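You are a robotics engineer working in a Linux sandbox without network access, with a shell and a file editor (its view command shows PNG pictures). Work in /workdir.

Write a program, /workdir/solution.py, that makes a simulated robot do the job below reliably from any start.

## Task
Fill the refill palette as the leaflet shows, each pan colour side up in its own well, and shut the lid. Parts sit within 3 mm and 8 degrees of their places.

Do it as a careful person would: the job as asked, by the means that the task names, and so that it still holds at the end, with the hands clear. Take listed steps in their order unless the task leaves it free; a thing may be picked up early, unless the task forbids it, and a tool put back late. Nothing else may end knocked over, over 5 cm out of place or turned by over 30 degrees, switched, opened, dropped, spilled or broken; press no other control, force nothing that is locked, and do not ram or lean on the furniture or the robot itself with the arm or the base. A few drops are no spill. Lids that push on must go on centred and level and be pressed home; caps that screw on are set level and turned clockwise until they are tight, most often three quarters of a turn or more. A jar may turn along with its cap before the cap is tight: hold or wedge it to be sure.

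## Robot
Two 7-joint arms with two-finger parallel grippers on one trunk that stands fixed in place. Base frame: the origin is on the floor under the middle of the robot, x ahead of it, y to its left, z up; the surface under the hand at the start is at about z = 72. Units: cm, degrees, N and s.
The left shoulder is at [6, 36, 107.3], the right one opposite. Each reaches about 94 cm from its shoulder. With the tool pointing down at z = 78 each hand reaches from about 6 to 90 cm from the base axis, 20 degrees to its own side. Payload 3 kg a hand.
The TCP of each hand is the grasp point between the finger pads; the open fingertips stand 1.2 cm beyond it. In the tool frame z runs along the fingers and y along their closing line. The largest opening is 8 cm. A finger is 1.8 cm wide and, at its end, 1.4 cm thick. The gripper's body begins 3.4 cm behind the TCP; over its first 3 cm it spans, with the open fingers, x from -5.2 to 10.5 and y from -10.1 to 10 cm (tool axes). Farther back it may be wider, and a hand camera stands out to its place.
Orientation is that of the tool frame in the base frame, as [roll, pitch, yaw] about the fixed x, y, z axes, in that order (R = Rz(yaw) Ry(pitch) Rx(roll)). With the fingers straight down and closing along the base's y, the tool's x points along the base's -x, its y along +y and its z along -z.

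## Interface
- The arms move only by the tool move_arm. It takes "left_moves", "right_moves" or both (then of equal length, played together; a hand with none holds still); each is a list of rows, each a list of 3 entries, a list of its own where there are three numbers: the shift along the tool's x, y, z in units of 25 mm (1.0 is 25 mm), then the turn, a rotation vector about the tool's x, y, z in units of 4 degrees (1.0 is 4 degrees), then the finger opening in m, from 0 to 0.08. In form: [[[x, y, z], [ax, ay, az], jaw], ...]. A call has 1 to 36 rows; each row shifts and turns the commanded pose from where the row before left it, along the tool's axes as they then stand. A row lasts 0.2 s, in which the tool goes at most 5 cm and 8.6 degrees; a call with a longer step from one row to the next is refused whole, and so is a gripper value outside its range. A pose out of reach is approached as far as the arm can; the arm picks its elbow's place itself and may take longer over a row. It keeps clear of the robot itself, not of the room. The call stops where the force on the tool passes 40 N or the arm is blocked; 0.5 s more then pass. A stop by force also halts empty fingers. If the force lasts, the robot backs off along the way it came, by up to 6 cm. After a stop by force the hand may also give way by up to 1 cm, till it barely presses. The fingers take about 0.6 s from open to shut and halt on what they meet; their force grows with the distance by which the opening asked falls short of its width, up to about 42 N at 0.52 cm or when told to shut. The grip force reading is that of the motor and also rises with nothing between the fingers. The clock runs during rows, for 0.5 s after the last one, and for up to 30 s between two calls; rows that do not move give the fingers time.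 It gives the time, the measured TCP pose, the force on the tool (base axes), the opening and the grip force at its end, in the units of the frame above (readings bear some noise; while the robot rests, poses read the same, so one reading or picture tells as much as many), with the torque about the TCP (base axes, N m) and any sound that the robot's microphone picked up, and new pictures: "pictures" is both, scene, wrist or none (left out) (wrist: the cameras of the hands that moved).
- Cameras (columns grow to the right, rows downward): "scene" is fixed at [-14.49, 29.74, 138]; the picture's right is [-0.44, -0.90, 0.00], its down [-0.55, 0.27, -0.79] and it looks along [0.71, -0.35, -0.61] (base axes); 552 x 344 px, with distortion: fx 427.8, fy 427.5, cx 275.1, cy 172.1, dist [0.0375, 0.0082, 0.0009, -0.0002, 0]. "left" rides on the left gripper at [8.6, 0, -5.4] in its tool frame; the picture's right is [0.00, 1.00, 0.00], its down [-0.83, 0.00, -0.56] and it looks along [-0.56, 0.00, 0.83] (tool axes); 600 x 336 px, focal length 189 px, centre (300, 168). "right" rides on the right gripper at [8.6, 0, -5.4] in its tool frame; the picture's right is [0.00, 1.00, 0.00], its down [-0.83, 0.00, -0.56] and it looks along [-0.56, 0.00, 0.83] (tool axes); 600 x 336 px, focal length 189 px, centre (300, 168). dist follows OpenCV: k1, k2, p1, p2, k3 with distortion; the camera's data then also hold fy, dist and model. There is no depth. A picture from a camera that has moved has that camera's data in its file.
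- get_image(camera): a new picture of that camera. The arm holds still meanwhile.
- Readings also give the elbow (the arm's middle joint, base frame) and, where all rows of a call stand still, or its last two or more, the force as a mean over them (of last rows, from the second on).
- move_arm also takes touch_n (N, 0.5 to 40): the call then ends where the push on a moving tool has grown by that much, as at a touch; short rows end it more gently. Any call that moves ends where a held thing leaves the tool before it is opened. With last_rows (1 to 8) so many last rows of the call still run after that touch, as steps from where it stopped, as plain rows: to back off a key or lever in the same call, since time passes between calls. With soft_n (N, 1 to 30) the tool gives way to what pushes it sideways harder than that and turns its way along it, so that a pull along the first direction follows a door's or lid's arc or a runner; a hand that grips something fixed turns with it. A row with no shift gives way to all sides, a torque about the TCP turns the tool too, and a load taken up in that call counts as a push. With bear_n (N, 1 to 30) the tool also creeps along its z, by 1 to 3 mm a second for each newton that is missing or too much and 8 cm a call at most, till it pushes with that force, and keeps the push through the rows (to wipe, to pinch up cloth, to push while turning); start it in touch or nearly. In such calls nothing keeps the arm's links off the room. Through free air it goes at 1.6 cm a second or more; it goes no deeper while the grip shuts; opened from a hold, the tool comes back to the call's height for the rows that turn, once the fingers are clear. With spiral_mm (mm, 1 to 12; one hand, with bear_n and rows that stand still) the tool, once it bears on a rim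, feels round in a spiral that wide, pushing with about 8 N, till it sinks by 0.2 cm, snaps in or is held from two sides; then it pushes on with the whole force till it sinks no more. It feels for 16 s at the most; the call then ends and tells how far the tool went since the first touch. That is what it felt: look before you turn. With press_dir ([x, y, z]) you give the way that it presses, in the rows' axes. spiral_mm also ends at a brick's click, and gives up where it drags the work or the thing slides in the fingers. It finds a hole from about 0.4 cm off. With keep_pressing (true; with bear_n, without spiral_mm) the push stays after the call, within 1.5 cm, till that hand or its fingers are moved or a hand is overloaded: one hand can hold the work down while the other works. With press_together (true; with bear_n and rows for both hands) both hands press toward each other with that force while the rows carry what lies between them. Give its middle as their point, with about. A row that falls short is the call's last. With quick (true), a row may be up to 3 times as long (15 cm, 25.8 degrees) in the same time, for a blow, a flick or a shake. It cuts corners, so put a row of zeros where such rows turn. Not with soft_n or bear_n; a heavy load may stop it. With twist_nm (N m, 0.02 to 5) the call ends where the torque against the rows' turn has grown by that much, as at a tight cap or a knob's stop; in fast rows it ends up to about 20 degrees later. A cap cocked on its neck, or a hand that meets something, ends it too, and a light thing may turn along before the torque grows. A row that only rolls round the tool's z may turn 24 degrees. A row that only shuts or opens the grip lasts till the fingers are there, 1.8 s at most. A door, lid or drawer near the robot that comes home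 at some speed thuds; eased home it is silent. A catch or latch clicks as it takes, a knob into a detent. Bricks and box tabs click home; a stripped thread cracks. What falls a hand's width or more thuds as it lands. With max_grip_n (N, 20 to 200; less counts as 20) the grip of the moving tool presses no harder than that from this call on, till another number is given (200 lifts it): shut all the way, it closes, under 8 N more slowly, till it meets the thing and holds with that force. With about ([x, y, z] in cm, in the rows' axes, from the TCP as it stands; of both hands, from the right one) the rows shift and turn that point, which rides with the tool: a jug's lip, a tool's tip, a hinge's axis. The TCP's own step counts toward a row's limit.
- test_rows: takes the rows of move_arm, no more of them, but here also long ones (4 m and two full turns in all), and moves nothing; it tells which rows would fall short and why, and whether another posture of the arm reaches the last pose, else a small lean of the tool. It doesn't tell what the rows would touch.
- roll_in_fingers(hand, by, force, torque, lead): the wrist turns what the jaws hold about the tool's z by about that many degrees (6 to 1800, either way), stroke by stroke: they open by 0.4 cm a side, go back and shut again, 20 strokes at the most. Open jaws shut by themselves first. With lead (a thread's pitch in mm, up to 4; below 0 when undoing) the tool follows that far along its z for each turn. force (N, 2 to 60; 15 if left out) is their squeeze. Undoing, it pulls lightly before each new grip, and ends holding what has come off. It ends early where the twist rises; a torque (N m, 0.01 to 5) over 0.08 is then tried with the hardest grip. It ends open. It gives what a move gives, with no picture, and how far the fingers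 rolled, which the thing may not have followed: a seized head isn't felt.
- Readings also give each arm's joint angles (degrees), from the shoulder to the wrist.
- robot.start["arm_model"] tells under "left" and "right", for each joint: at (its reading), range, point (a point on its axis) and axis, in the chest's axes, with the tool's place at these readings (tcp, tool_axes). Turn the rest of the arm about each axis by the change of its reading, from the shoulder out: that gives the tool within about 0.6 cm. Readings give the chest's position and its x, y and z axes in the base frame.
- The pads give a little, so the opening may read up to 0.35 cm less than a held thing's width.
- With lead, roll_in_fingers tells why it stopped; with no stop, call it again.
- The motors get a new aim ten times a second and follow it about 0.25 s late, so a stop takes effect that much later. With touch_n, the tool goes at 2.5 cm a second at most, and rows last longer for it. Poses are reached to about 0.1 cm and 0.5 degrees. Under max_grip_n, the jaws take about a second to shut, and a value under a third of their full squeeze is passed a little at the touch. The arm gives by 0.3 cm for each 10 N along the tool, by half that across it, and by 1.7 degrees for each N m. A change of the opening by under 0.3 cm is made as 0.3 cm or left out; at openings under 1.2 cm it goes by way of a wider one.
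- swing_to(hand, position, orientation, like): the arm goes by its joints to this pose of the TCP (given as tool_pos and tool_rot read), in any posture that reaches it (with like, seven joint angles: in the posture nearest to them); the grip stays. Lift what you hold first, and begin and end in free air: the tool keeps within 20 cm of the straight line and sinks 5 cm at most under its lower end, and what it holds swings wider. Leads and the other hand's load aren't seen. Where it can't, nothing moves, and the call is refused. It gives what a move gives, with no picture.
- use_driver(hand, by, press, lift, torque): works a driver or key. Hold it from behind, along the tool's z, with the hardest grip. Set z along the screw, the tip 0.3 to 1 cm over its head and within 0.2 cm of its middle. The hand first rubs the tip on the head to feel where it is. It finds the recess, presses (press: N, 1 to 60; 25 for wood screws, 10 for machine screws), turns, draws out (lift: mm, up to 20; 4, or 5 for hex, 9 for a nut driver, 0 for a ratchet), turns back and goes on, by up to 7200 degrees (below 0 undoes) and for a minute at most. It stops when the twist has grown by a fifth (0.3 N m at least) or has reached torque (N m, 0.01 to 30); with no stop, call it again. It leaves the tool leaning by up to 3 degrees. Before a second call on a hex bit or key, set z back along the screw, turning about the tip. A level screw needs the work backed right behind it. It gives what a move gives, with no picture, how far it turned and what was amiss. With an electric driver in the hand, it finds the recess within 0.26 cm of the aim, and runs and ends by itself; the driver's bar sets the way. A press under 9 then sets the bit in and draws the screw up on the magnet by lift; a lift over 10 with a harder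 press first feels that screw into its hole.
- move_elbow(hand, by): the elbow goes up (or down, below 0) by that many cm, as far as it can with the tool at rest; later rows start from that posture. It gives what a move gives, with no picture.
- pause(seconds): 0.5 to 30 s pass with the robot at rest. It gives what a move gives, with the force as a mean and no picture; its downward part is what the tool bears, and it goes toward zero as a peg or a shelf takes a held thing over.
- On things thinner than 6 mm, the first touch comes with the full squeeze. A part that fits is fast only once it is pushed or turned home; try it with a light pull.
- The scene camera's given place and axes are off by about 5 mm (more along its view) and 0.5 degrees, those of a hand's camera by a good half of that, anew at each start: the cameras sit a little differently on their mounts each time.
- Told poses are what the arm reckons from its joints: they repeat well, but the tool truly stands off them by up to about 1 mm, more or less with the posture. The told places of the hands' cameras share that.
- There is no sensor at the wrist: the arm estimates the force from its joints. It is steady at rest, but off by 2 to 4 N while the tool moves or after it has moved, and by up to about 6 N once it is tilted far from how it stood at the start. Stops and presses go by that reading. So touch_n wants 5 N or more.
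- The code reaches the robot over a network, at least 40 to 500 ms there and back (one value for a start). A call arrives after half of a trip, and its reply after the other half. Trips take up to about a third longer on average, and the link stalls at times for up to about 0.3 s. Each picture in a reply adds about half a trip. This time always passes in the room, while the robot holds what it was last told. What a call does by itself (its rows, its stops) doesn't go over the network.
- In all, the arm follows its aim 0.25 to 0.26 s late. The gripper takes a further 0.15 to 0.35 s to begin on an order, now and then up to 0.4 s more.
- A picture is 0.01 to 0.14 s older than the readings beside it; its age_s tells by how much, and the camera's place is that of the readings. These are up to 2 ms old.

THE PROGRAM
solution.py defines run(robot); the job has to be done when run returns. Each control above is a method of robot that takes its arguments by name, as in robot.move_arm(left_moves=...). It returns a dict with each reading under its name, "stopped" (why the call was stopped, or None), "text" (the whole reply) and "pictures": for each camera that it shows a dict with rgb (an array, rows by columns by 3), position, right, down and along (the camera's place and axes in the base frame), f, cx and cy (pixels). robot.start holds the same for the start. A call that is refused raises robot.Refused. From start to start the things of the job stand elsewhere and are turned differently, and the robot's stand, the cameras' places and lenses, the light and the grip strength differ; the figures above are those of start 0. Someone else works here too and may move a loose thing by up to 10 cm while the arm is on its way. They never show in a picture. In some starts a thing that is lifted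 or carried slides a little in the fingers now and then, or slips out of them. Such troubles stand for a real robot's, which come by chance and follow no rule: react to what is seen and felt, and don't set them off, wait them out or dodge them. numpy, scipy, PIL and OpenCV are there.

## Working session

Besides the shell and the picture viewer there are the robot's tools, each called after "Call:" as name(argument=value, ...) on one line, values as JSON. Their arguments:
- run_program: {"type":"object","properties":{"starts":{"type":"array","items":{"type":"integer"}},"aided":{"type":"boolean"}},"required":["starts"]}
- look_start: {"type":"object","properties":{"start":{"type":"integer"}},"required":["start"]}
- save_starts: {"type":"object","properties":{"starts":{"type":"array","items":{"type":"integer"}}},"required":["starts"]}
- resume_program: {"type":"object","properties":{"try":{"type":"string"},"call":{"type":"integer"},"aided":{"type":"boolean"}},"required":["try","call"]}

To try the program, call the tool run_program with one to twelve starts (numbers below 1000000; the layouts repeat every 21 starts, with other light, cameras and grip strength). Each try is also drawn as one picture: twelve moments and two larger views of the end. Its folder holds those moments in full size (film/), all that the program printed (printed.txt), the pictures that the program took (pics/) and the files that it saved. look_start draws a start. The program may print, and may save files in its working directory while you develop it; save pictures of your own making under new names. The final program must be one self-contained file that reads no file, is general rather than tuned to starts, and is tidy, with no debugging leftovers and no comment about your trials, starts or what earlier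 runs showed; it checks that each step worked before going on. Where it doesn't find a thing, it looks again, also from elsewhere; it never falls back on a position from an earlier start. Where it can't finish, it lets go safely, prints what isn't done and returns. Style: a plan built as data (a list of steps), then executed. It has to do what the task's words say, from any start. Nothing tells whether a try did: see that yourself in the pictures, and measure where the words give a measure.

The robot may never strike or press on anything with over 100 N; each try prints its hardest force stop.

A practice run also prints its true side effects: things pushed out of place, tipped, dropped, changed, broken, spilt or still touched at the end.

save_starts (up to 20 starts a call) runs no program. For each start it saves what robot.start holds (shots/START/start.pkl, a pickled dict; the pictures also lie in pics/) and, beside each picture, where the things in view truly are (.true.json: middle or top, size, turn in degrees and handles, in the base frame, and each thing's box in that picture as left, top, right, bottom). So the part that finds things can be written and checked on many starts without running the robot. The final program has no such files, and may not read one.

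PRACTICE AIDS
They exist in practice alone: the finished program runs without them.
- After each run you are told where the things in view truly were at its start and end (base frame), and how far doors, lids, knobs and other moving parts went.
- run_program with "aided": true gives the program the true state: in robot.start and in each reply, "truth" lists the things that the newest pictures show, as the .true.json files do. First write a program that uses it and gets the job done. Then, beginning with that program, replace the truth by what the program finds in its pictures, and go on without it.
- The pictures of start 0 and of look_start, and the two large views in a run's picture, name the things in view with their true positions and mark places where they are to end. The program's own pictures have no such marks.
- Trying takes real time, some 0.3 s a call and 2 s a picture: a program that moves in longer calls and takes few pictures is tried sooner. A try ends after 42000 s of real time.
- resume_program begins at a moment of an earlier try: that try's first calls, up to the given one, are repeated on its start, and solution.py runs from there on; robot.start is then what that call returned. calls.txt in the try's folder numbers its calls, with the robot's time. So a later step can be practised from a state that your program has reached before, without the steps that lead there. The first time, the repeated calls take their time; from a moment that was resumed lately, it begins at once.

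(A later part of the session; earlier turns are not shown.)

```bash
cd /workdir && cat src/p7*
```

```text
    # ---------------------------------------------------------- choosing moves

    def picks(self, well, spot, hand, grip, skew=0.0, lid=None):
        """The poses at which a hand can take a part from a spot, and their costs."""
        poses = grip.poses(spot, headings_on(well.shape.period, spot[3] + skew))
        load = grip.load(STICK) if well.shape is STICK and skew else ()    # it swings round as the jaws shut
        costs = grasp_costs(hand, poses, self.obstacles(hand, well, lid), opening_for(well.shape, skew), load)
        return poses[np.isfinite(costs)], costs[np.isfinite(costs)]

    def seatings(self, well, lid=None):
        """The ways to set a part into its well; the fingers come down on the sides where its neighbours leave room."""
        spot, moves = self.well_spot(well), []
        headings = headings_on(180, spot[3] + (0 if well.shape is STICK else 90))
        for hand in self.hands:
            for rank, grip in enumerate(SEATING_GRIPS):
                poses = grip.poses(spot, headings)
                costs = grasp_costs(hand, poses, self.obstacles(hand, well, lid, tray=False), opening_for(well.shape))
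                moves += [Move(cost + 0.8 * rank + 4 * (hand is not self.active), hand, grip, 0.0, None, pose)
                          for pose, cost in zip(poses, costs) if np.isfinite(cost)]
        return sorted(moves, key=lambda move: move.cost)

    def upendings(self, well, lid=None):
        """The ways to stand an upside-down pan on its edge at a free place."""
        grip, places, moves = TURNING_GRIPS[well.shape], self.free_places(well), []
        for hand in self.hands:
            boxes, best = self.obstacles(hand, well, lid), []
            for heading in headings_on(30, 0):
                poses = grip.upended(well.shape, places, heading)
                costs = grasp_costs(hand, poses, boxes, opening_for(well.shape)) + 4 * (hand is not self.active)
                costs += apart_all(poses, self.loose[well]) / 8 + np.maximum(6 - self.inland(poses), 0) / 2
                best += [Move(costs[k], hand, grip, 0.0, None, poses[k]) for k in np.argsort(costs)[:1]]
            moves += sorted(best, key=lambda move: move.cost)[:3]
        return sorted((move for move in moves if np.isfinite(move.cost)), key=lambda move: move.cost)

    def endings(self, well, lid=None):
        """The ways in which a part's next move may end, the best first."""
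        return self.upendings(well, lid) if well in self.inverted else self.seatings(well, lid)

    def direct_move(self, well, spot, endings, lid=None):
        """The best way to take a part from a spot straight to one of these endings; None if there is none."""
        best = None
        for ending in endings:
            if best is not None and ending.cost + 2.4 > best.cost:
                break
            for pose, cost in zip(*self.picks(well, spot, ending.hand, ending.grip, lid=lid)):
                cost += ending.cost + abs(pose[3] - ending.target[3]) / 60
                if best is None or cost < best.cost:
                    best = replace(ending, cost=cost, source=pose)
        return best

    def fetchings(self, well, lid=None):
        """The ways to take a part from where it lies, whatever the hand's lean, the best first."""
        grips, skews = FETCH_GRIPS, SKEWS[well.shape]
        if self.astray(well):
            grips, skews = STRAY_GRIPS, skews[:3]
        return sorted((Move(cost + abs(grip.tilt) / 12 + abs(skew) ** 0.5 / 2 + 20 * abs(grip.bite - FETCH_BITE),
                            hand, grip, skew, pose, None)
                       for hand in self.hands for grip in grips for skew in skews
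                       for pose, cost in zip(*self.picks(well, self.loose[well], hand, grip, skew, lid))),
                      key=lambda move: move.cost)

    def free_places(self, well):
        """Places on the table with room for a part and the fingers, the nearest to that part first."""
        places = grid(WORK_HALF, 2.0).reshape(-1, 2) + WORK_MIDDLE
        places = places[self.inland(places) > 1.0]
        places = np.c_[places, np.full(len(places), TABLE + well.shape.height)]
        boxes = self.obstacles(self.active, well) + [tab_lane(self.palette)] * (self.lid < STEEP)
        room = np.min([box.distance(places) for box in boxes], 0)
        places = places[room > max(well.shape.half[0] + 1.0, 3.6)]
        return places[np.argsort(np.linalg.norm(places - self.loose[well][:3], axis=1))]

    def staging_move(self, well, lid):
        """The best way to move an awkward part to a place from which it can go on."""
        endings, places, best = self.endings(well, lid), self.free_places(well), None
        for fetching in self.fetchings(well)[:4]:
            hand, grip = fetching.hand, fetching.grip
            turns = np.array([0, -20, 20, -40, 40, -70, 70])
            poses = grip.poses(places[:, None], fetching.source[3] + turns).reshape(-1, 5)
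            costs = grasp_costs(hand, poses, self.obstacles(hand, well), opening_for(well.shape, fetching.skew))
            costs += fetching.cost + effort(fetching.source, poses) / 6 + apart_all(poses, self.palette) / 8
            order = np.argsort(costs)
            for k in np.r_[order[:240:6], order[240::30]]:
                if not costs[k] + 5 < (np.inf if best is None else best.cost):
                    break
                spot = np.r_[places[k // len(turns)], poses[k, 3] - DIAGONAL * (fetching.skew == DIAGONAL)]
                onward = self.direct_move(well, spot, endings, lid)
                cost = costs[k] + onward.cost - endings[0].cost + 2.6 if onward else np.inf
                if cost < (np.inf if best is None else best.cost):
                    best = replace(fetching, cost=cost, target=poses[k])
        return best

    # ---------------------------------------------------------- handling parts

    def sight_part(self, hand, well, move):
        """Look at a part from its hover. Returns the pose at which to grip it."""
        expected = self.loose[well]
        spot = fit_part(hand.look(), well.shape, expected, 0.7, 10.0, well in self.inverted, sides=1.85)
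        if spot is None:
            self.lose(well, expected)
            raise Trouble("it was not where it had been")
        self.loose[well] = spot
        pose = move.grip.poses(spot, move.source[3] + wrap(spot[3] - expected[3], well.shape.period))
        if np.isinf(grasp_costs(hand, pose[None], self.obstacles(hand, well), opening_for(well.shape, move.skew))):
            raise Trouble("it lay otherwise than it had seemed")
        return pose

    def take(self, well, move):
        """Grip a part and lift it."""
        hand, shape, astray = move.hand, well.shape, self.astray(well)
        opening = opening_for(shape, move.skew)
        self.go(hand, raised(move.source), opening)
        pose = move.source if astray else self.sight_part(hand, well, move)
        spot = self.loose[well]
        hand.lead(raised(pose, 1.0))
        hand.settle(raised(pose, 1.0), 0.12)
        if hand.straight(pose, 0.3, touch_n=GUARD):
            hand.straight(raised(hand.pose, 0.15))
        if astray or hand.pose[2] < pose[2] + move.grip.bite - 0.2:
            hand.set_jaws(0.0)
        diagonal = move.skew == DIAGONAL
        width = 2 * shape.half[1] * (1.38 if diagonal else 1)
        if abs(hand.width - width + 0.05) > 0.3:
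            hand.mishaps.append(pose)
            hand.set_jaws(opening)
            self.lose(well, spot)
            raise Trouble("the fingers did not get it squarely")
        log('held', hand.from_world(spot), hand.pose - pose)  #DBG
        hand.hold = Hold(well, move, hand.from_world(spot) * [1, 0, 1, 0] - [0, 0, 0, DIAGONAL * diagonal])
        hand.lead(raised(pose, LIFT))

    def put_down(self, hand, pose):
        """Lower the held part till it touches the table, and let go. Returns where its top's middle then was."""
        self.go(hand, raised(pose, LIFT), but=hand.hold.well)
        if not hand.straight(raised(pose, 1.0), touch_n=GUARD):
            hand.straight(raised(pose, -0.2), 0.16, touch_n=6)
        spot = hand.to_world(hand.hold.spot)
        log('put', hand.pose - pose, spot)  #DBG
        hand.let_go(hand.width + 1.1, 0.2)
        return spot

    def set_down(self, hand, pose):
        """Put the held part flat on the table."""
        well = hand.hold.well
        spot = self.put_down(hand, pose)
        self.loose[well] = at_height(spot, TABLE + well.shape.height)
        if spot[2] > self.loose[well][2] + 0.4:
            self.lose(well, spot)

    def stage(self, well, lid):
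        """Move a part to a handier place on the table."""
        move = self.staging_move(well, lid)
        if move is None:
            self.lose(well, self.loose[well])
            self.active.in_doubt = True
            raise Trouble(f"no hand can get at the {well.name}")
        log('STAGE', well.name, move.hand.name, move.grip, move.skew, move.source, move.target, move.cost)  #DBG
        self.take(well, move)
        self.set_down(move.hand, move.target)

    def turn_over(self, well, move):
        """Stand an upside-down pan on its edge and topple it onto its underside."""
        log('TURN', well.name, move.hand.name, move.grip, move.source, move.target, move.cost)  #DBG
        self.take(well, move)
        underside = self.put_down(move.hand, move.target)
        self.topple(well, np.r_[to_world(underside, (-well.shape.height / 2, 0))[:2],
                                TABLE + 2 * well.shape.half[0], underside[3]])

    def topple(self, well, spot, turns=(0,)):
        """Push over a pan that stands on its edge with its top at a spot, along the yaw or so far turned from it."""
        self.lose(well, spot)
        pan, options = Box.standing(spot, (well.shape.height / 2, well.shape.half[0])), []
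        for hand, grip, turn in product(self.hands, TOPPLING_GRIPS, turns):
            tops = to_world(spot + (0, 0, 0, turn), [(-3.3, 0), (1.2, 0)])
            starts, ends = (grip.poses(top, headings_on(90, spot[3])) for top in tops)
            costs = np.maximum(grasp_costs(hand, starts, self.obstacles(hand) + [pan], 0.0),
                               grasp_costs(hand, ends, self.obstacles(hand), 0.0))
            costs += grip.tilt / 8 + effort(hand.pose, starts) / 15 + np.maximum(6 - self.inland(tops[1:]), 0)
            options += [(cost, hand, start, end) for cost, start, end in zip(costs, starts, ends)]
        cost, hand, start, end = min(options, key=lambda option: option[0])
        log('TOPPLE', spot, hand.name, start, end, cost)  #DBG
        if np.isinf(cost):
            raise Trouble("no hand can topple it")
        self.go(hand, raised(start), 0.0, more=[pan])
        hand.lead(start, touch_n=GUARD)
        hand.straight(end, 0.4, touch_n=GUARD)
        hand.straight(raised(hand.pose))

    def sits(self, view, well):
        """Whether this view shows a part in the middle of the well."""
        self.place_palette([view], well)
        top = self.well_spot(well)
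        seen = fit_part(view, well.shape, top, 0.5)
        log('sits', well.name, seen is not None and (to_local(top, seen), seen[3] - top[3]))  #DBG
        return seen is not None and apart(seen, top) < 0.17

    def leeway(self, hand, well):
        """How far the hand gives way along the fingers' line, so that they open clear of a seated neighbour."""
        offsets = [(self.well_spot(other) - self.well_spot(well))[:3] @ hand.axes for other in self.seated]
        return -0.1 * sum(np.sign(y) for x, y, _ in offsets if abs(x) < 1.5 and abs(y) < 4.5)

    def seat(self, well, move):
        """Take a part to its well and set it in."""
        log('SEAT', well.name, move.hand.name, move.grip, move.source, move.target, move.cost)  #DBG
        hand, shape = move.hand, well.shape
        self.take(well, move)
        self.go(hand, raised(move.target, LIFT + TABLE - FLOOR), but=well)
        if self.seated >= set(CHIPPED) - {well}:    # the last chip shows under the part only from higher up
            hand.lead(raised(move.target))
        view = hand.sight_held()
        palette = fit_palette(view, self.palette, self.seated, well)
        if palette is None:
            self.find_palette_again([view])
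            raise Trouble("the palette is not where it was")
        self.palette = at_height(palette, FLOOR)
        top, held = self.well_spot(well, palette), hand.hold.spot
        pose = np.r_[0, 0, 0, hand.pose[3] + wrap(top[3] - hand.to_world(held)[3], shape.period), hand.pose[4]]
        pose[:3] = top[:3] - tool_axes(pose) @ held[:3]
        smoothly = hand.feel_into_well(pose)
        opening = 2 * shape.half[1] + {SQUARE: 0.22, ROUND: 0.3, STICK: 0.8}[shape]
        hand.let_go(opening, 0.1, self.leeway(hand, well))
        self.lose(well, top)
        if smoothly and self.sits(hand.look(), well):
            self.note_seated(well)

    def fill(self, well):
        """Bring one part into its well, by way of other places if need be."""
        for _ in range(14):
            if well not in {*self.loose, *self.lost, *self.seated}:
                self.lose(well, self.palette)
            sought = [other for other in self.lost if self.searches[other] < SEARCHES]
            strays = [other for other in self.loose if self.astray(other)]
            if sought:
                self.find_again(sought[0])
            elif well in self.lost:
                raise Trouble(f"the {well.name} is not to be seen")
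            elif strays:
                self.stage(strays[0], self.lid_open)
            elif well in self.seated:
                return
            elif self.lid < self.lid_open - 2:
                self.open_lid()
            elif move := self.direct_move(well, self.loose[well], self.endings(well)):
                (self.turn_over if well in self.inverted else self.seat)(well, move)
            elif self.handiest_lid(well) < self.lid_open:
                self.clear_behind_lid(well)
            else:
                self.stage(well, self.lid)
        raise Trouble("it does not get nearer to its well")
```

```bash
cd /workdir && cat src/p6*
```

```text
# --------------------------------------------------------------------- the job

# Where the left hand takes its first pictures, above everything on the table.
SURVEY = np.array([(38, 20, 102, 180, 20), (38, -4, 102, 180, 20), (56, -4, 102, 160, 20), (58, 16, 102, 100, 15),
                   (72, 26, 102, 10, 32), (82, 6, 102, -15, 32), (76, -12, 102, -30, 32)], float)
SURVEY_SHIFTS = np.array([(0, 0, 0, 0, 0), (-4, 5, 0, 25, 0), (-3, -3, 1, -20, 0)])   # to look from elsewhere
WORK_MIDDLE, WORK_HALF = np.array([58.0, 8.0]), np.array([38.0, 44.0])
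TIPPED = 55.0    # the lid's angle while parts are fetched from behind it
LOWERED = 16.0   # how far it is pushed down for parts that the hand has to reach over it for
STEEP = 48.0     # under this angle the lid sinks onto its catch, and only leaning fingers lift it
SEARCHES = 6     # how often a lost part is looked for
ARM_MOUNT = Box.spanning(ORIGIN, LEVEL, (-10, -55, 60), (19, 55, 74.5))
RESTING_ARM = [((-5, -12, 74), (17, 12, 112)), ((0, -12, 112), (42, 12, 150))]
UNSEEN = Box.spanning(ORIGIN, LEVEL, (20, -80, TABLE), (130, 80, 98.5))


class Job:
    def __init__(self, robot):
        self.robot = robot
        self.hands = [Hand("left", robot), Hand("right", robot)]
        self.active = self.hands[0]
        self.palette = self.lid = self.light = self.leaflet = None
        self.lid_open = 0.0
        self.clutter = []
        self.loose = {}      # well -> spot of its part
        self.lost = {}       # well -> where its part was before it was lost from sight
        self.searches = Counter()
        self.inverted = set()   # wells whose loose part lies upside down
        self.seated = set()
        self.surveys = 0
        self.safe_places = np.zeros((0, 2))   # places that are known to be on the table

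    # ------------------------------------------------------------ moving about

    def well_spot(self, well, palette=None):
        """Where the top of a seated part is."""
        palette = self.palette if palette is None else palette
        return spot_in(palette, well.place, palette[2] + well.shape.height)

    def astray(self, well):
        """Whether a loose part rests on something other than the bare table."""
        return well in self.loose and self.loose[well][2] > TABLE + well.shape.height + 0.01

    def tray_boxes(self, exact=False):
        """The tray as one block or, for fingers that have to come down on it, piece by piece."""
        if exact:
            return [Box.standing(at_height(self.palette, DECK - 0.25), TRAY)] + [
                part_box(well, self.well_spot(well) - (0, 0, 0.25, 0)) for well in self.seated]
        return [Box.standing(at_height(self.palette, FLOOR + 1.0 if self.seated else DECK), TRAY)]

    def obstacles(self, hand, but=None, lid=None, tray=True):
        """All that a hand has to keep clear of, `but` one well's part."""
        other = -hand.side
        boxes = [WALL, ARM_MOUNT] + [Box.spanning((0, other * 35, 0), LEVEL, low, high) for low, high in RESTING_ARM]
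        if self.lid is None:
            return boxes + [UNSEEN]
        boxes += self.clutter + [part_box(well, spot) for well, spot in self.loose.items() if well is not but]
        if lid is not False:
            boxes += lid_boxes(self.palette, self.lid if lid is None else lid)
        return boxes + self.upright() + (self.tray_boxes(self.astray(but)) if tray else [])

    def inland(self, points):
        """How far points lie inside the piece of the table that things are known to stand on."""
        known = [self.safe_places, to_world(self.palette, TRAY * [(1, 1), (1, -1), (-1, 1), (-1, -1)])[:, :2]]
        if self.leaflet is not None:
            known.append(to_world(self.leaflet, [(side * (LEAFLET_WIDTH / 2 - 3), 0) for side in (-1, 1)])[:, :2])
        sides = ConvexHull(np.vstack(known)).equations
        return -(points[:, :2] @ sides[:, :2].T + sides[:, 2]).max(1)

    def go(self, hand, pose, opening=None, but=None, more=()):
        """Bring a hand to a pose, with the other one at rest; its jaws travel at the narrower of their openings."""
        if hand is not self.active:
            self.active.travel(self.active.rest, [*self.obstacles(self.active), *more])
            self.active = hand
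        change = 0.0 if opening is None else opening - hand.jaw
        if change < -0.2:
            hand.set_jaws(opening)
        hand.travel(pose, [*self.obstacles(hand, but), *more], self.inland)
        if change > 0.2:
            hand.set_jaws(opening)

    def raise_hands(self):
        for hand in sorted(self.hands, key=lambda hand: hand.pose[0]):
            hand.lead(np.r_[hand.pose[:2], max(hand.pose[2], 110), hand.pose[3:]], 3.0)
            hand.travel(hand.rest, [WALL, UNSEEN])

    # ----------------------------------------------------------------- looking

    def vantages(self, hand, target, distances, tilts=(0, 15, 30)):
        """Free poses from which a hand's camera sees the target, past the lid if that can be."""
        headings = np.arange(-120, 420, 15)
        poses = np.vstack([looking(target, headings, tilt, distance) for distance in distances for tilt in tilts])
        room, slack = hand.check(poses, self.obstacles(hand), (8.0, 3.0))
        cameras = poses[:, :3] + tool_axes(poses) @ CAMERA
        sight = lid_box(self.palette, self.lid).distance(np.linspace(target[:3], cameras, 40)[3:]).min(0)
        free = (room > 2.2) & (slack > 5) & (poses[:, 2] > TABLE + 5)
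        return poses[free & (sight > 1.0) if (free & (sight > 1.0)).sum() > 8 else free]

    def look_around(self, target, count, distances=(17, 21, 26)):
        """Views of a target from headings that lie apart, taken with the working hand if it can."""
        options = [(hand, self.vantages(hand, target, distances))
                   for hand in sorted(self.hands, key=lambda hand: hand is not self.active)]
        hand, poses = max(options, key=lambda option: min(len(np.unique(option[1][:, 3] % 360)), 10))
        views, headings = [], []
        while len(poses) and len(views) < count:
            alike = sum(np.maximum(80 - np.abs(wrap(poses[:, 3] - heading)), 0) for heading in headings)
            pose = poses[np.argmin(effort(hand.pose, poses) / 2 + poses[:, 2] + poses[:, 4] / 2 + alike / 2)]
            self.go(hand, pose, 8.0)
            views.append(hand.look())
            headings.append(pose[3])
            poses = poses[np.abs(wrap(poses[:, 3] - pose[3])) > 20]
        if not views:
            raise Trouble("no hand gets a view of it")
        return views

    def calibrate_hand(self, hand, views=()):
        """Find how a hand's camera sits, from near views of the palette at headings far apart."""
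        views = list(views)
        poses = self.vantages(hand, self.palette, (16, 19, 23, 28), (0, 15))
        if len(poses):
            low, high = poses[:, 3].min(), poses[:, 3].max()
            spare = max(high - low - 200, 0) / 2
            wanted = sorted(np.linspace(low + spare, high - spare, 4), reverse=hand.pose[3] > (low + high) / 2)
            for heading in wanted:
                self.go(hand, poses[np.argmin(np.abs(poses[:, 3] - heading) / 3 + poses[:, 2])], 8.0)
                views.append(hand.look())
        result = calibrate(views, self.palette, hand.mount, self.seated)
        log('calibrate', hand.name, result)  #DBG
        if result is None:
            raise Trouble("the palette's chips do not show")
        self.palette, hand.mount = result
        hand.calibrated = True
        return views

    def calibrate_right_hand(self):
        self.find_palette_again(self.look_around(self.palette, 1))
        self.calibrate_hand(self.hands[1])

    def upright(self):
        """The leaflet, as a list of boxes."""
        return [] if self.leaflet is None else [leaflet_box(self.leaflet, 20.0)]

    def sight_parts(self, views, middle, half, shapes=(SQUARE, ROUND, STICK)):
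        """Finds on the table; what only shows through the lid's pane counts for less."""
        finds = []
        for lid, discount in (([lid_box(self.palette, self.lid)], 0), (lid_boxes(self.palette, self.lid)[1:], 0.15)):
            clear = [view.without(self.upright() + lid) for view in views]
            finds += [replace(find, score=find.score - discount)
                      for find in search_parts(clear, middle, half, self.light, TABLE, shapes)]
        solid = self.upright() + self.tray_boxes() + [ARM_MOUNT]
        return [find for find in finds if min(box.distance(find.spot[:3]) for box in solid) > 0.4]

    def note_lid(self, views):
        lid = find_lid(views, self.palette, self.light)
        if lid is None:
            raise Trouble("the lid is not to be seen")
        self.lid, self.lid_open = lid, max(lid, self.lid_open)

    def take_stock(self, views):
        """Work out from these views where the lid, the leaflet, the loose parts and other things stand."""
        self.light = tray_light(views, self.palette)
        self.note_lid(views)
        self.leaflet = find_leaflet([view.without(lid_boxes(self.palette, self.lid)[1:]) for view in views],
                                    self.light, self.palette)
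        odd = {well: spot for well, spot in self.loose.items() if well in self.inverted or self.astray(well)}
        finds = [find for find in self.sight_parts(views, WORK_MIDDLE, WORK_HALF)
                 if all(apart(find.spot, spot) > 1.9 for spot in odd.values())]
        found = assign_parts(finds, [well for well in WELLS if well not in {*self.seated, *odd}], self.loose)
        self.loose = {**odd, **{well: find.spot for well, find in found.items()}}
        self.lost = {well: place for well, place in self.lost.items() if well not in found}
        flat = self.tray_boxes() + [part_box(well, spot) for well, spot in self.loose.items()]
        known = flat + self.upright() + [lid_box(self.palette, self.lid)]
        self.clutter = find_clutter([view.without(known) for view in views], self.light, flat)
        sure = [find.spot[:2] for find in found.values() if find.score > 0.25]
        self.safe_places = np.vstack([self.safe_places, *sure])
        log('found', self.palette, self.lid, self.leaflet, len(self.clutter), {w.name[:3]: (f.spot.round(1).tolist(), round(f.score, 2), round(f.mismatch(w.colour), 2)) for w, f in found.items()})  #DBG

    def survey(self):
        """Find the palette, its lid, the parts and what else stands on the table."""
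        hand, views = self.hands[0], []
        self.surveys += 1
        for pose in SURVEY + SURVEY_SHIFTS[(self.surveys - 1) % len(SURVEY_SHIFTS)]:
            self.go(hand, pose, 8.0)
            views.append(hand.look())
        palette, fit = spot_palette(views, WORK_MIDDLE, WORK_HALF - 12, range(0, 360, 3), self.seated)
        log('survey', palette, fit)  #DBG
        if fit < 0.5:
            raise Trouble("the palette is not to be seen")
        self.palette = spot_palette(views, palette, (1, 1), palette[3] + np.arange(-2, 2.1, 0.5), self.seated)[0]
        self.take_stock(views)
        for spot in sorted(self.loose.values(), key=lambda spot: -apart(spot, hand.shoulder)):
            if apart(spot, hand.shoulder) > 70 and all(apart(spot, view.position) > 17 for view in views):
                outward = unit(spot[:2] - hand.shoulder[:2])
                pose = np.r_[hand.shoulder[:2] + 86 * outward, 102, bearing(outward), 32]
                if hand.check(pose, self.obstacles(hand), 8.0)[0] > 2:
                    self.go(hand, pose)
                    views.append(hand.look())
        if not hand.calibrated:
            views = self.calibrate_hand(hand, views)
        keep('survey', views)  #DBG
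        self.take_stock(views)

    def find_palette_again(self, views, reach=12):
        turns = np.arange(-3 * reach, 3 * reach + 1, 2)
        palette, fit = spot_palette(views, self.palette, (reach, reach), self.palette[3] + turns, self.seated)
        log('palette again', palette, palette - self.palette, fit)  #DBG
        if fit < 0.5:
            raise Trouble("the palette is not to be seen")
        if apart(palette, self.palette) > 0.4 or abs(palette[3] - self.palette[3]) > 2:
            self.palette = palette

    def unhidden(self, views):
        return [view.without(self.upright() + lid_boxes(self.palette, self.lid)[1:]) for view in views]

    def place_palette(self, views, well):
        """Take up small shifts of the palette from near views. Returns whether it showed about where it was."""
        fits = [fit for view in views if (fit := fit_palette(view, self.palette, self.seated, well)) is not None]
        if fits:
            self.palette = at_height(np.mean(fits, 0), FLOOR)
        return bool(fits)

    def in_well(self, well, spot, highest):
        """Whether a pan's spot and the height of its highest edge are those of a seated one."""
        top = self.well_spot(well)
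        return well.shape is not STICK and apart(spot, top) < 0.3 and top[2] - 0.45 < spot[2] <= highest < top[2] + 0.3

    def shows_seated(self, views, well):
        """Whether at least two of these views show a part lying level on the floor of its well."""
        top = self.well_spot(well)
        views = [view for view in views if view.shows(top)]
        if well.shape is STICK:    # a tip that rides on the slot's end shows by the shift rather than by the slant
            shifts = [to_local(top, fit)[:2] for view in views if (fit := fit_part(view, STICK, top, 0.7)) is not None]
            log('seated?', well.name, np.ravel(np.transpose(shifts)), len(shifts) > 1 and bool((np.abs(np.median(shifts, 0)) < (0.19, 0.26)).all()))  #DBG
            return len(shifts) > 1 and bool((np.abs(np.median(shifts, 0)) < (0.19, 0.26)).all())
        log('seated finds', well.name, [(round(f.score, 2), round(f.mismatch(well.colour), 2)) for f in search_parts(views, top, (0.5, 0.5), self.light, FLOOR, (well.shape,))] if views else None)  #DBG
        if len(views) < 2 or not any(find.passes_for(well) for find in search_parts(
                views, top, (0.5, 0.5), self.light, FLOOR, (well.shape,))):
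            return False
        spot, highest, fit = fit_askew(views, well.shape, top)
        log('seated?', well.name, to_local(self.well_spot(well), spot), highest - self.well_spot(well)[2], fit, len(views), fit > 0.4 and self.in_well(well, spot, highest))  #DBG
        return fit > 0.4 and self.in_well(well, spot, highest)

    def locate(self, views, well, middle, half):
        """Take note of a part that may lie on anything, either way up, within `half` of `middle`, if it shows."""
        shape = well.shape
        finds = [find for base in (TABLE, FLOOR, DECK, FLOOR + 1.0)
                 for find in search_parts(views, middle, (half, half), self.light, base, (shape,))
                 if base == TABLE or self.tray_boxes()[0].distance(find.spot[:3]) < 2.0]
        flaws = {find: find.mismatch(well.colour) for find in finds if find.passes_for(well)}
        flaws |= {find: 0.25 for find in finds if find.is_tin() and shape is not STICK}
        best, most = None, 0.33
        unknown = [find for find in flaws if not self.taken(find.spot)]
        for find in sorted(unknown, key=lambda find: flaws[find] - find.score)[:8]:
            inverted = not find.passes_for(well)
            spot, highest, fit = fit_askew(views, shape, find.spot, inverted)
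            log('candidate', inverted, find.spot, find.score, flaws[find], find.shine, spot, highest, fit)  #DBG
            ground = FLOOR if (np.abs(to_local(self.palette, spot)[:2]) < TRAY).all() else TABLE
            if fit - flaws[find] / 2 > most and spot[2] > ground + shape.height - 0.45 and not self.taken(spot):
                best, most = (spot, highest, inverted), fit - flaws[find] / 2
        if best:
            self.note_part(well, *best)

    def taken(self, spot):
        """Whether a known part lies at a spot."""
        known = [*self.loose.values(), *map(self.well_spot, self.seated)]
        return any(apart(spot, other) < 0.9 and spot[2] < other[2] + 0.45 for other in known)

    def note_part(self, well, spot, highest, inverted):
        """Take note of a part as seated, as level on the table, or as astray."""
        log('FOUND', well.name, spot, highest, inverted)  #DBG
        level = TABLE + well.shape.height
        del self.lost[well]
        if inverted:
            self.inverted.add(well)
        if self.in_well(well, spot, highest) and not inverted:
            self.seated.add(well)
        elif highest < level + 0.45:
            self.loose[well] = at_height(spot, level)
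        else:
            self.loose[well] = at_height(spot, max(spot[2], level + 0.1))

    def note_seated(self, well):
        del self.lost[well]
        self.seated.add(well)

    def lose(self, well, place):
        self.loose.pop(well, None)
        self.seated.discard(well)
        self.inverted.discard(well)
        self.lost[well], self.searches[well] = place, 0

    def find_again(self, well):
        """Look for a lost part, each time in another way: where it was, all over the table, on the tray."""
        lap, way = divmod(self.searches[well], 3)
        self.searches[well] += 1
        if way == 1:
            return self.survey()
        place, count, half = (self.palette, 4, 17) if way else (self.lost[well], 3, 13)
        views = self.look_around(place, count + lap, (24, 30) if lap else (17, 21, 26))
        if not self.place_palette(views, well) and all(view.shows(self.palette) for view in views):
            self.find_palette_again(views, 4)
            self.place_palette(views, well)
        views, half = self.unhidden(views), half + 7 * lap
        standing, score = max((search_standing(views, well.shape, place, half, self.light, base)
                               for base in (TABLE, FLOOR, DECK)), key=lambda result: result[1])
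        log('standing', standing, score)  #DBG
        if self.shows_seated(views, well):
            self.note_seated(well)
        elif score > 0.62 and well.shape is not STICK:
            self.topple(well, standing, (0, 180))
        else:
            self.locate(views, well, place, half)
```

```bash
cd /workdir && cat src/p5* src/p8*
```

```text
# ------------------------------------------------------------------- the hands

SHORE = 5.0    # how far the table is taken to go on beyond the things on it
GUARD = 8.0    # the push, in N, at which a hand stops where it may meet something


class Trouble(Exception):
    """A step did not go as planned."""


class Slipped(Trouble):
    """A well's part has left the fingers near a place."""

    def __init__(self, well, place):
        super().__init__("the part slipped out")
        self.well, self.place = well, place


class Hand(Arm):
    """One arm of the robot, with its gripper and its camera."""

    def __init__(self, name, robot):
        super().__init__(name, robot.start)
        self.robot = robot
        self.mount = np.zeros(6)
        self.calibrated = False
        self.aim = AIM
        self.jaw = 8.0
        self.hold = None
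        self.clicks = 0
        self.in_doubt = False   # whether things seem to stand otherwise than they were seen
        self.note(robot.start)

    def note(self, reading):
        self.reading = reading
        self.axes = Rotation.from_euler("xyz", reading[f"{self.name}_tool_rot"], degrees=True).as_matrix()
        self.width = reading[f"{self.name}_width"]
        self.clicks += "click" in (reading.get("heard") or "")
        tcp = np.array(reading[f"{self.name}_tool_pos"], float)
        outward = np.degrees(np.arctan2(*(tcp - self.shoulder)[1::-1]))
        about = 180 + outward + self.side * reading[f"{self.name}_joint angles"][6]
        heading = np.degrees(np.arctan2(self.axes[0, 1], -self.axes[1, 1]))
        self.pose = np.array([*tcp, about + wrap(heading - about), np.degrees(np.arcsin(self.axes[2, 0]))])
        if self.hold and (self.width < 0.4 or "left the tool" in (reading["stopped"] or "")):
            well, self.hold = self.hold.well, None
            log('SLIP', well.name, self.pose, reading['stopped'], reading['time_s'])  #DBG
            raise Slipped(well, at_height(self.pose, DECK))

    def rows_through(self, poses):
        """The rows that lead through these poses; the step to the first one is parted if it is long."""
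        turn = Rotation.from_matrix([self.axes, tool_axes(poses[0])])
        size = max(np.degrees((turn[0].inv() * turn[1]).magnitude()) / 8.4,
                   np.linalg.norm((poses[0] - self.pose)[:3]) / 4.9)
        shares = np.arange(int(size) + 1) / (int(size) + 1)
        tcps = np.vstack([self.pose + shares[:, None] * (poses[0] - self.pose), poses])[:, :3]
        axes = np.concatenate([Slerp((0, 1), turn)(shares).as_matrix(), tool_axes(poses)])
        shifts = np.einsum("nij,ni->nj", axes[:-1], np.diff(tcps, axis=0)) / 2.5
        turns = Rotation.from_matrix(axes[:-1].transpose(0, 2, 1) @ axes[1:]).as_rotvec(degrees=True) / 4
        return [[shift, turn, self.jaw / 100] for shift, turn in zip(shifts.tolist(), turns.tolist())]

    def play(self, poses, **options):
        """Go through poses that lie one row apart. Returns why the arm stopped, if it did."""
        stopped = None
        for first in range(0, len(poses), 30):
            part = poses[first:first + 30]
            self.note(self.robot.move_arm(**{f"{self.name}_moves": self.rows_through(part)}, **options))
            stopped = self.reading["stopped"] or ("it fell short" if effort(self.pose, part[-1]) > 2.5 else None)
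            if stopped:
                break
        log('play', self.name, len(poses), self.pose, 'err', self.pose - poses[-1], self.width, self.reading[self.name + '_wrist_force'], self.reading['stopped'], 't', self.reading['time_s'], 'sw', self.chain(np.array([self.reading[self.name + '_joint angles']]))[1][0], 'ey', self.reading[self.name + '_elbow'][1], 'twist', self.links(self.pose[None], self.axes[None]) and self.reading[self.name + '_joint angles'][6] - self.expected_roll[0], self.reading.get('heard') or '')  #DBG
        return stopped

    def straight(self, goal, step=1.0, **options):
        return self.play(np.vstack([between(self.pose, goal, step)[1:-1], goal]), **options)

    def lead(self, goal, step=1.0, **options):
        """Go straight to a pose where nothing should be in the way."""
        self.expect_free(self.straight(goal, step, **options), goal)

    def expect_free(self, stopped, goal):
        if stopped:
            self.mishaps.append(goal)
            self.in_doubt = True
            raise Trouble(f"the {self.name} hand was stopped: {stopped}")

    def back_out(self, trail):
        """Go back along a trail on which the arm was stopped, and keep off that place from now on."""
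        last = np.argmin(effort(self.pose, trail))
        self.bumps += list(trail[last:last + 3])
        back = trail[max(last - 8, 0):max(last, 1)][::-1]
        self.play(np.vstack([between(self.pose, back[0], 1.0)[1:], back]), touch_n=2 * GUARD)

    def settle(self, goal, tolerance):
        """Take out what friction in the joints has left over."""
        for _ in range(3):
            if effort(self.pose, goal) < tolerance:
                break
            self.lead(goal, touch_n=GUARD)

    def travel(self, goal, boxes, inland=None):
        """Go to a pose around the boxes, slowly where they are near; a part is carried where `inland` is over 0."""
        ends = np.array([self.pose, goal])
        load = self.hold.move.grip.load(self.hold.well.shape) if self.hold else ()
        least = min(self.check(ends, [], self.width)[1].min() - 2, 0)
        bumps = [bump for bump in self.bumps if effort(ends, bump).min() > 4]
        shore = min(inland(ends).min() - 1.5, -SHORE) if self.hold else None

        def room(poses):
            clear = inland(poses) - shore if self.hold else np.full(len(poses), np.inf)
            for bump in bumps:
                clear = np.minimum(clear, effort(poses, bump) - 2.5)
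            over = clear > -3
            if over.any():
                clear[over] = np.minimum(clear[over], self.check(poses[over], boxes, self.width, load, least)[0])
            return clear

        way = find_way(room, self.pose, goal, self.hold is not None)
        if way is None:
            self.mishaps.append(goal)
            raise Trouble(f"the {self.name} hand finds no way")
        log('way', np.array(way).round(1).tolist(), 'ends', room(ends))  #DBG
        trail, poses = [self.pose], []
        for a, b in zip([self.pose] + way, way):
            fine = between(a, b, 0.2)
            pace = np.clip(1.5 * ndimage.minimum_filter1d(room(fine), 41), 1.0, 3.0 if self.hold else 4.2)
            rows = np.maximum(effort(a, b) / pace, np.abs(b - a)[3:].sum() / 7.5)
            clock = np.r_[0, np.cumsum(rows[1:] / (len(fine) - 1))] if len(fine) > 1 else np.zeros(1)
            shares = np.interp(np.linspace(0, clock[-1], int(clock[-1]) + 2), clock, np.linspace(0, 1, len(fine)))
            poses += [a + share * (b - a) for share in shares[1:]] + [b]
        while poses:
            count = self.mind_elbow(poses)
            stopped = self.play(np.array(poses[:count]))
            trail, poses = trail + poses[:count], poses[count:]
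            if stopped:
                self.back_out(np.array(trail))
            self.expect_free(stopped, goal)
        self.settle(goal, 0.5)
        if effort(self.pose, goal) > 1.0:
            self.mishaps.append(goal)
            raise Trouble(f"the {self.name} hand fell short")

    def mind_elbow(self, poses):
        """Set the elbow so that it stays where it belongs along these rows. Returns for how many it will."""
        now = np.array(self.reading[f"{self.name}_joint angles"], float)
        postures, poses = now[None], np.vstack([self.pose, poses])
        strains = self.elbow_strain(postures, poses)
        if strains.max() > 1:
            postures = np.vstack([now, self.swivelled(now, np.linspace(-0.9, 0.9, 7) * SWIVEL)])
            strains = self.elbow_strain(postures, poses)
        lasting = np.cumprod(strains <= 1, axis=1).sum(1)
        best = np.argmax(lasting - np.minimum(strains.max(1), 3) / 4)
        if best:
            log('elbow', self.chain(postures)[1].round(1), lasting, strains.max(1), best, postures[best] - now)  #DBG
            self.swing_elbow(postures[0], postures[best])
        return max(lasting[best], 4)

    def swing_elbow(self, now, wanted):
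        """Change the posture with the tool at rest; a wide swing lets the tool dip, so near the table it is parted."""
        first, last = self.chain(np.array([now, wanted]))[1]
        parts = int(np.abs(wanted - now).max() / 16) + 1 if self.pose[2] < TABLE + 7 else 1
        place = {"position": self.reading[f"{self.name}_tool_pos"],
                 "orientation": self.reading[f"{self.name}_tool_rot"]}
        for posture in self.swivelled(now, np.linspace(first, last, parts + 1)[1:]):
            before = self.pose  #DBG
            self.note(self.robot.swing_to(hand=self.name, like=posture.tolist(), **place))
            log('swung', parts, self.pose - before, self.reading[self.name + '_joint angles'] - posture, self.reading['stopped'], self.reading['time_s'])  #DBG
            self.expect_free(self.reading["stopped"], self.pose)

    def set_jaws(self, opening, shift=ORIGIN):
        """Open or shut the fingers and wait for them; 0 grips gently. Meanwhile the hand shifts, in its own axes."""
        self.jaw = opening
        for first in (shift, ORIGIN, ORIGIN):
            before = self.width
            rows = [[np.divide(step, 2.5).tolist(), [0, 0, 0], opening / 100] for step in [first] + [ORIGIN] * 3]
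            self.note(self.robot.move_arm(**{f"{self.name}_moves": rows}, max_grip_n=20))
            log('jaws', opening, self.width, self.reading[self.name + '_grasp_force'], self.reading['stopped'], self.pose)  #DBG
            gripping = opening == 0 and self.reading[f"{self.name}_grasp_force"] > 14
            if gripping or abs(self.width - opening) < 0.15 or abs(self.width - before) < 0.03:
                break

    def look(self, spare=0.0):
        """A new view; `spare` uncovers that much more between the fingers."""
        picture = self.robot.get_image(camera=self.name)["pictures"][self.name]
        return View(picture, self.width + spare, self.mount)

    def from_world(self, spot):
        """A level thing's spot relative to the hand."""
        return np.r_[(spot[:3] - self.pose[:3]) @ self.axes, spot[3] - self.pose[3]]

    def to_world(self, held):
        return np.r_[self.pose[:3] + self.axes @ held[:3], held[3] + self.pose[3]]

    def sight_held(self):
        """Measure how far along the fingers a part has come to sit. Returns the view, less that part."""
        view, shape = self.look(1.2), self.hold.well.shape
        seen = fit_part(view, shape, self.to_world(self.hold.spot), 0.7, 0.0)
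        if seen is not None:
            slide = self.from_world(seen) - self.hold.spot
            log('held now', self.from_world(seen), slide)  #DBG
            if slide[0] > 0.15:    # a part that has sunk in the fingers seems to have come toward the camera
                self.hold.spot[2] += slide[0] * (self.hold.spot[2] - CAMERA[2]) / CAMERA[0]
            elif slide[0] < 0:
                self.hold.spot[:3] += slide[:3] / 2
        part = self.to_world(self.hold.spot)
        return view.without([Box.spanning(part[:3], turned("z", part[3]),
                                          (*-np.array(shape.half), -shape.height), (*shape.half, 0))])

    def feel_into_well(self, pose):
        """Lower the held part to a pose; where it lands on the well's rim, try again a little to each side.

        Returns whether it went all the way down at once.
        """
        rim, shape = -np.inf, self.hold.well.shape
        for x, y in FEELING:
            aim = pose + np.r_[turned("z", pose[3]) @ (x + (AIM if shape is STICK else self.aim), y, 0), 0, 0]
            self.lead(raised(aim, 0.8), touch_n=GUARD)
            self.settle(raised(aim, 0.8), 0.08)
            self.straight(raised(aim, -0.15), 0.14, touch_n=6)
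            log('down', self.pose - aim, (x, y), self.aim)  #DBG
            if self.pose[2] < max(aim[2] + PROUD[shape], rim - 0.42):
                if shape is not STICK:    # which may also get down by pivoting in the fingers
                    self.aim = np.clip(self.aim + np.sign(x) * 0.06, AIM - 0.13, AIM + 0.13)
                return np.isinf(rim)
            rim = max(rim, self.pose[2])
            self.straight(raised(self.pose, 0.4))
        raise Trouble("it does not go into its well")

    def let_go(self, opening, ease, aside=0.0):
        """Ease off, so that the fingers do not spring down as they open, and rise."""
        self.hold = None
        self.set_jaws(opening, ease * self.axes[2] + (0, aside, 0))
        clear = raised(self.pose)
        for _ in range(3):
            if not self.straight(clear):
                break


def looking(target, headings, tilt, distance):
    """Poses whose camera has the target at that distance, in the free part of its picture."""
    poses = np.array([(0, 0, 0, heading, tilt) for heading in headings], float)
    poses[:, :3] = target[:3] - tool_axes(poses) @ (CAMERA + distance * unit(CAMERA_AXES @ [0, -0.15, 1]))
    return poses

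    # ----------------------------------------------------------------- the lid

    def lid_way(self, angle):
        """The cost, the hand and the poses of the best way to lead the lid to an angle."""
        yaw, now = self.palette[3], self.lid
        first = now + 7 * (angle < now)
        angles = np.linspace(first, angle, int(abs(first - angle) / 3) + 2)
        if now < min(angle, STEEP):
            ways = [((STEEP - slant) / 3, lid_pushes(self.palette, angles, heading, slant))
                    for heading in headings_on(180, yaw + 90) for slant in (STEEP, STEEP - 7, STEEP - 14)]
        else:
            ways = [(abs(wrap(heading - yaw - 90, 180)) / 30, lid_pushes(self.palette, angles, heading))
                    for heading in headings_on(0, yaw)]
        if now < angle:
            before = np.r_[turned("z", yaw) @ (0, -1.8, 0), 0, 0]
            ways = [(cost, np.vstack([poses[0] + before, poses[0] + before / 2, poses])) for cost, poses in ways]
        options = []
        for hand in self.hands:
            at_first, later = self.obstacles(hand), self.obstacles(hand, lid=False, tray=False)
            for cost, poses in ways:
                cost += max(*grasp_costs(hand, poses[:1], at_first, 0.0), *grasp_costs(hand, poses[::3], later, 0.0))
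                options.append((cost + 3 * (hand is not self.active), hand, poses))
        return min(options, key=lambda option: option[0])

    def push_lid(self, angle):
        """Lead the lid to an angle with the shut fingertips, which then still touch it."""
        cost, hand, poses = self.lid_way(angle)
        log('PUSH', self.lid, angle, hand.name, cost, poses[0], poses[-1])  #DBG
        if np.isinf(cost):
            raise Trouble("no hand can get at the lid")
        self.go(hand, raised(poses[0]), 0.0)
        hand.lead(poses[0], touch_n=GUARD)
        hand.play(poses[1:], touch_n=15)
        self.lid = angle
        return hand, poses

    def leave_lid(self, hand, away):
        """Take the fingers off the lid and see how it stands."""
        hand.straight(hand.pose + away)
        hand.straight(raised(hand.pose, HOVER + 1))
        middle = (lid_box(self.palette, self.lid).middle + self.palette[:3]) / 2
        views = self.look_around(np.maximum(middle, (-np.inf, -np.inf, DECK + 3)), 2, (26, 32))
        self.find_palette_again(self.unhidden(views), 4)
        self.note_lid(views)
        log('lid now', self.lid)  #DBG

    def swing_lid(self, angle):
        hand, poses = self.push_lid(angle)
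        self.leave_lid(hand, np.r_[unit(poses[-2, :2] - poses[-1, :2]), 0, 0, 0])
        if abs(max(self.lid, LOWERED) - angle) > 6:
            raise Trouble("the lid did not follow")

    def open_lid(self):
        """Bring the lid a stage further up, or else take away a part that keeps the fingers from its tab."""
        angle = TIPPED if self.lid < STEEP else self.lid_open
        gaps = {well: tab_lane(self.palette).distance(to_world(spot, outline(well.shape.half)[0])).min()
                for well, spot in self.loose.items()}
        if min(gaps.values(), default=np.inf) < 2 and np.isinf(self.lid_way(angle)[0]):
            self.stage(min(gaps, key=gaps.get), self.lid_open)
        else:
            self.swing_lid(angle)

    def handiest_lid(self, well):
        """The lid's angle at which a part is best fetched; the lid is not moved for a small gain."""
        costs = {self.lid_open: 0, TIPPED: 4, LOWERED: 20}
        for lid in costs:
            costs[lid] += min([move.cost for move in self.fetchings(well, lid)], default=99)
        return min(costs, key=costs.get)

    def clear_behind_lid(self, due):
        """Tip the lid forward and fetch out the part that is due, and others that the lid keeps the hands from."""
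        lids = {well: self.handiest_lid(well) for well, spot in self.loose.items() if well is due
                or to_local(self.palette, spot)[1] > 0 and not self.direct_move(well, spot, self.endings(well))}
        for lid in (TIPPED, LOWERED):
            wells = [well for well in lids if lids[well] == lid]
            if wells:
                self.swing_lid(lid)
            for well in wells:
                if well is due or self.staging_move(well, self.lid_open):
                    self.stage(well, self.lid_open)

    def shut_lid(self):
        """Ease the lid down and press it home."""
        clicks = {hand: hand.clicks for hand in self.hands}
        hand, poses = self.push_lid(0.0)
        for force in (16, 34):
            hand.straight(raised(poses[-1], -2.2), 0.1, touch_n=force)
            if hand.clicks > clicks[hand]:
                break
        self.leave_lid(hand, np.zeros(5))
        if self.lid > 3:
            raise Trouble("the lid did not stay shut")
        if hand.clicks == clicks[hand]:
            raise Trouble("its catch did not click")

    # -------------------------------------------------------- checks and mishaps

    def inspect(self):
        """See that every part lies in its well, and fill again what does not."""
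        views = self.look_around(self.palette, 4)
        self.find_palette_again(views)
        views = self.unhidden(views)
        self.place_palette(views, WELLS[len(WELLS) // 2])
        for well in WELLS:
            if well in self.seated and not self.shows_seated(views, well):
                self.lose(well, self.well_spot(well))
        for well in WELLS:
            self.fill(well)

    def recover(self):
        """Get the working hand free and empty, and if in doubt see how things stand, so that a step can begin anew."""
        hand = self.active
        if hand.pose[2] < TABLE + HOVER + 1:
            hand.straight(raised(hand.pose, HOVER - 0.5))
        if hand.hold:
            move = hand.hold.move
            self.set_down(hand, move.target if self.astray(hand.hold.well) else move.source)
        if hand.in_doubt and self.lid is not None:
            hand.in_doubt = False
            self.survey()

    def withdraw(self):
        self.recover()
        self.go(self.active, self.active.rest, 8.0)


# -------------------------------------------------------------------- the plan


@dataclass(frozen=True)
class Step:
    aim: str
    action: object
    arguments: tuple = ()
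    tries: int = 4
    needs: str = ""    # the aim of the step without which this one makes no sense


RAISE, FIND, CHECK = "raise the hands", "find the palette and its parts", "see every part in its well"
PLAN = [
    Step(RAISE, Job.raise_hands),
    Step(FIND, Job.survey, needs=RAISE),
    Step("calibrate the right hand's camera", Job.calibrate_right_hand, tries=2, needs=FIND),
    *[Step(f"set the {well.name} into its well", Job.fill, (well,), tries=7, needs=FIND) for well in WELLS],
    Step(CHECK, Job.inspect, tries=5, needs=FIND),
    Step("shut the lid", Job.shut_lid, needs=CHECK),
    Step("take the hands away", Job.withdraw),
]


def attempt(job, step):
    """Work at a step until it holds. Returns None, or what kept it from being done."""
    reason = None
    for _ in range(step.tries):
        try:
            if reason or job.active.hold:
                job.recover()
            step.action(job, *step.arguments)
            return None
        except (Trouble, job.robot.Refused) as trouble:
            reason = str(trouble)
            log('TROUBLE', step.aim, reason)  #DBG
            if isinstance(trouble, Slipped):
                job.lose(trouble.well, trouble.place)
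    return reason


def run(robot):
    job = Job(robot)
    keep('job', job)  #DBG
    undone = {}
    for step in PLAN:
        reason = "an earlier step is not done" if step.needs in undone else attempt(job, step)
        if reason:
            undone[step.aim] = reason
    print("\n".join(f"Not done: {aim} ({reason})." for aim, reason in undone.items())
          or "The palette is filled and its lid is shut.")
```

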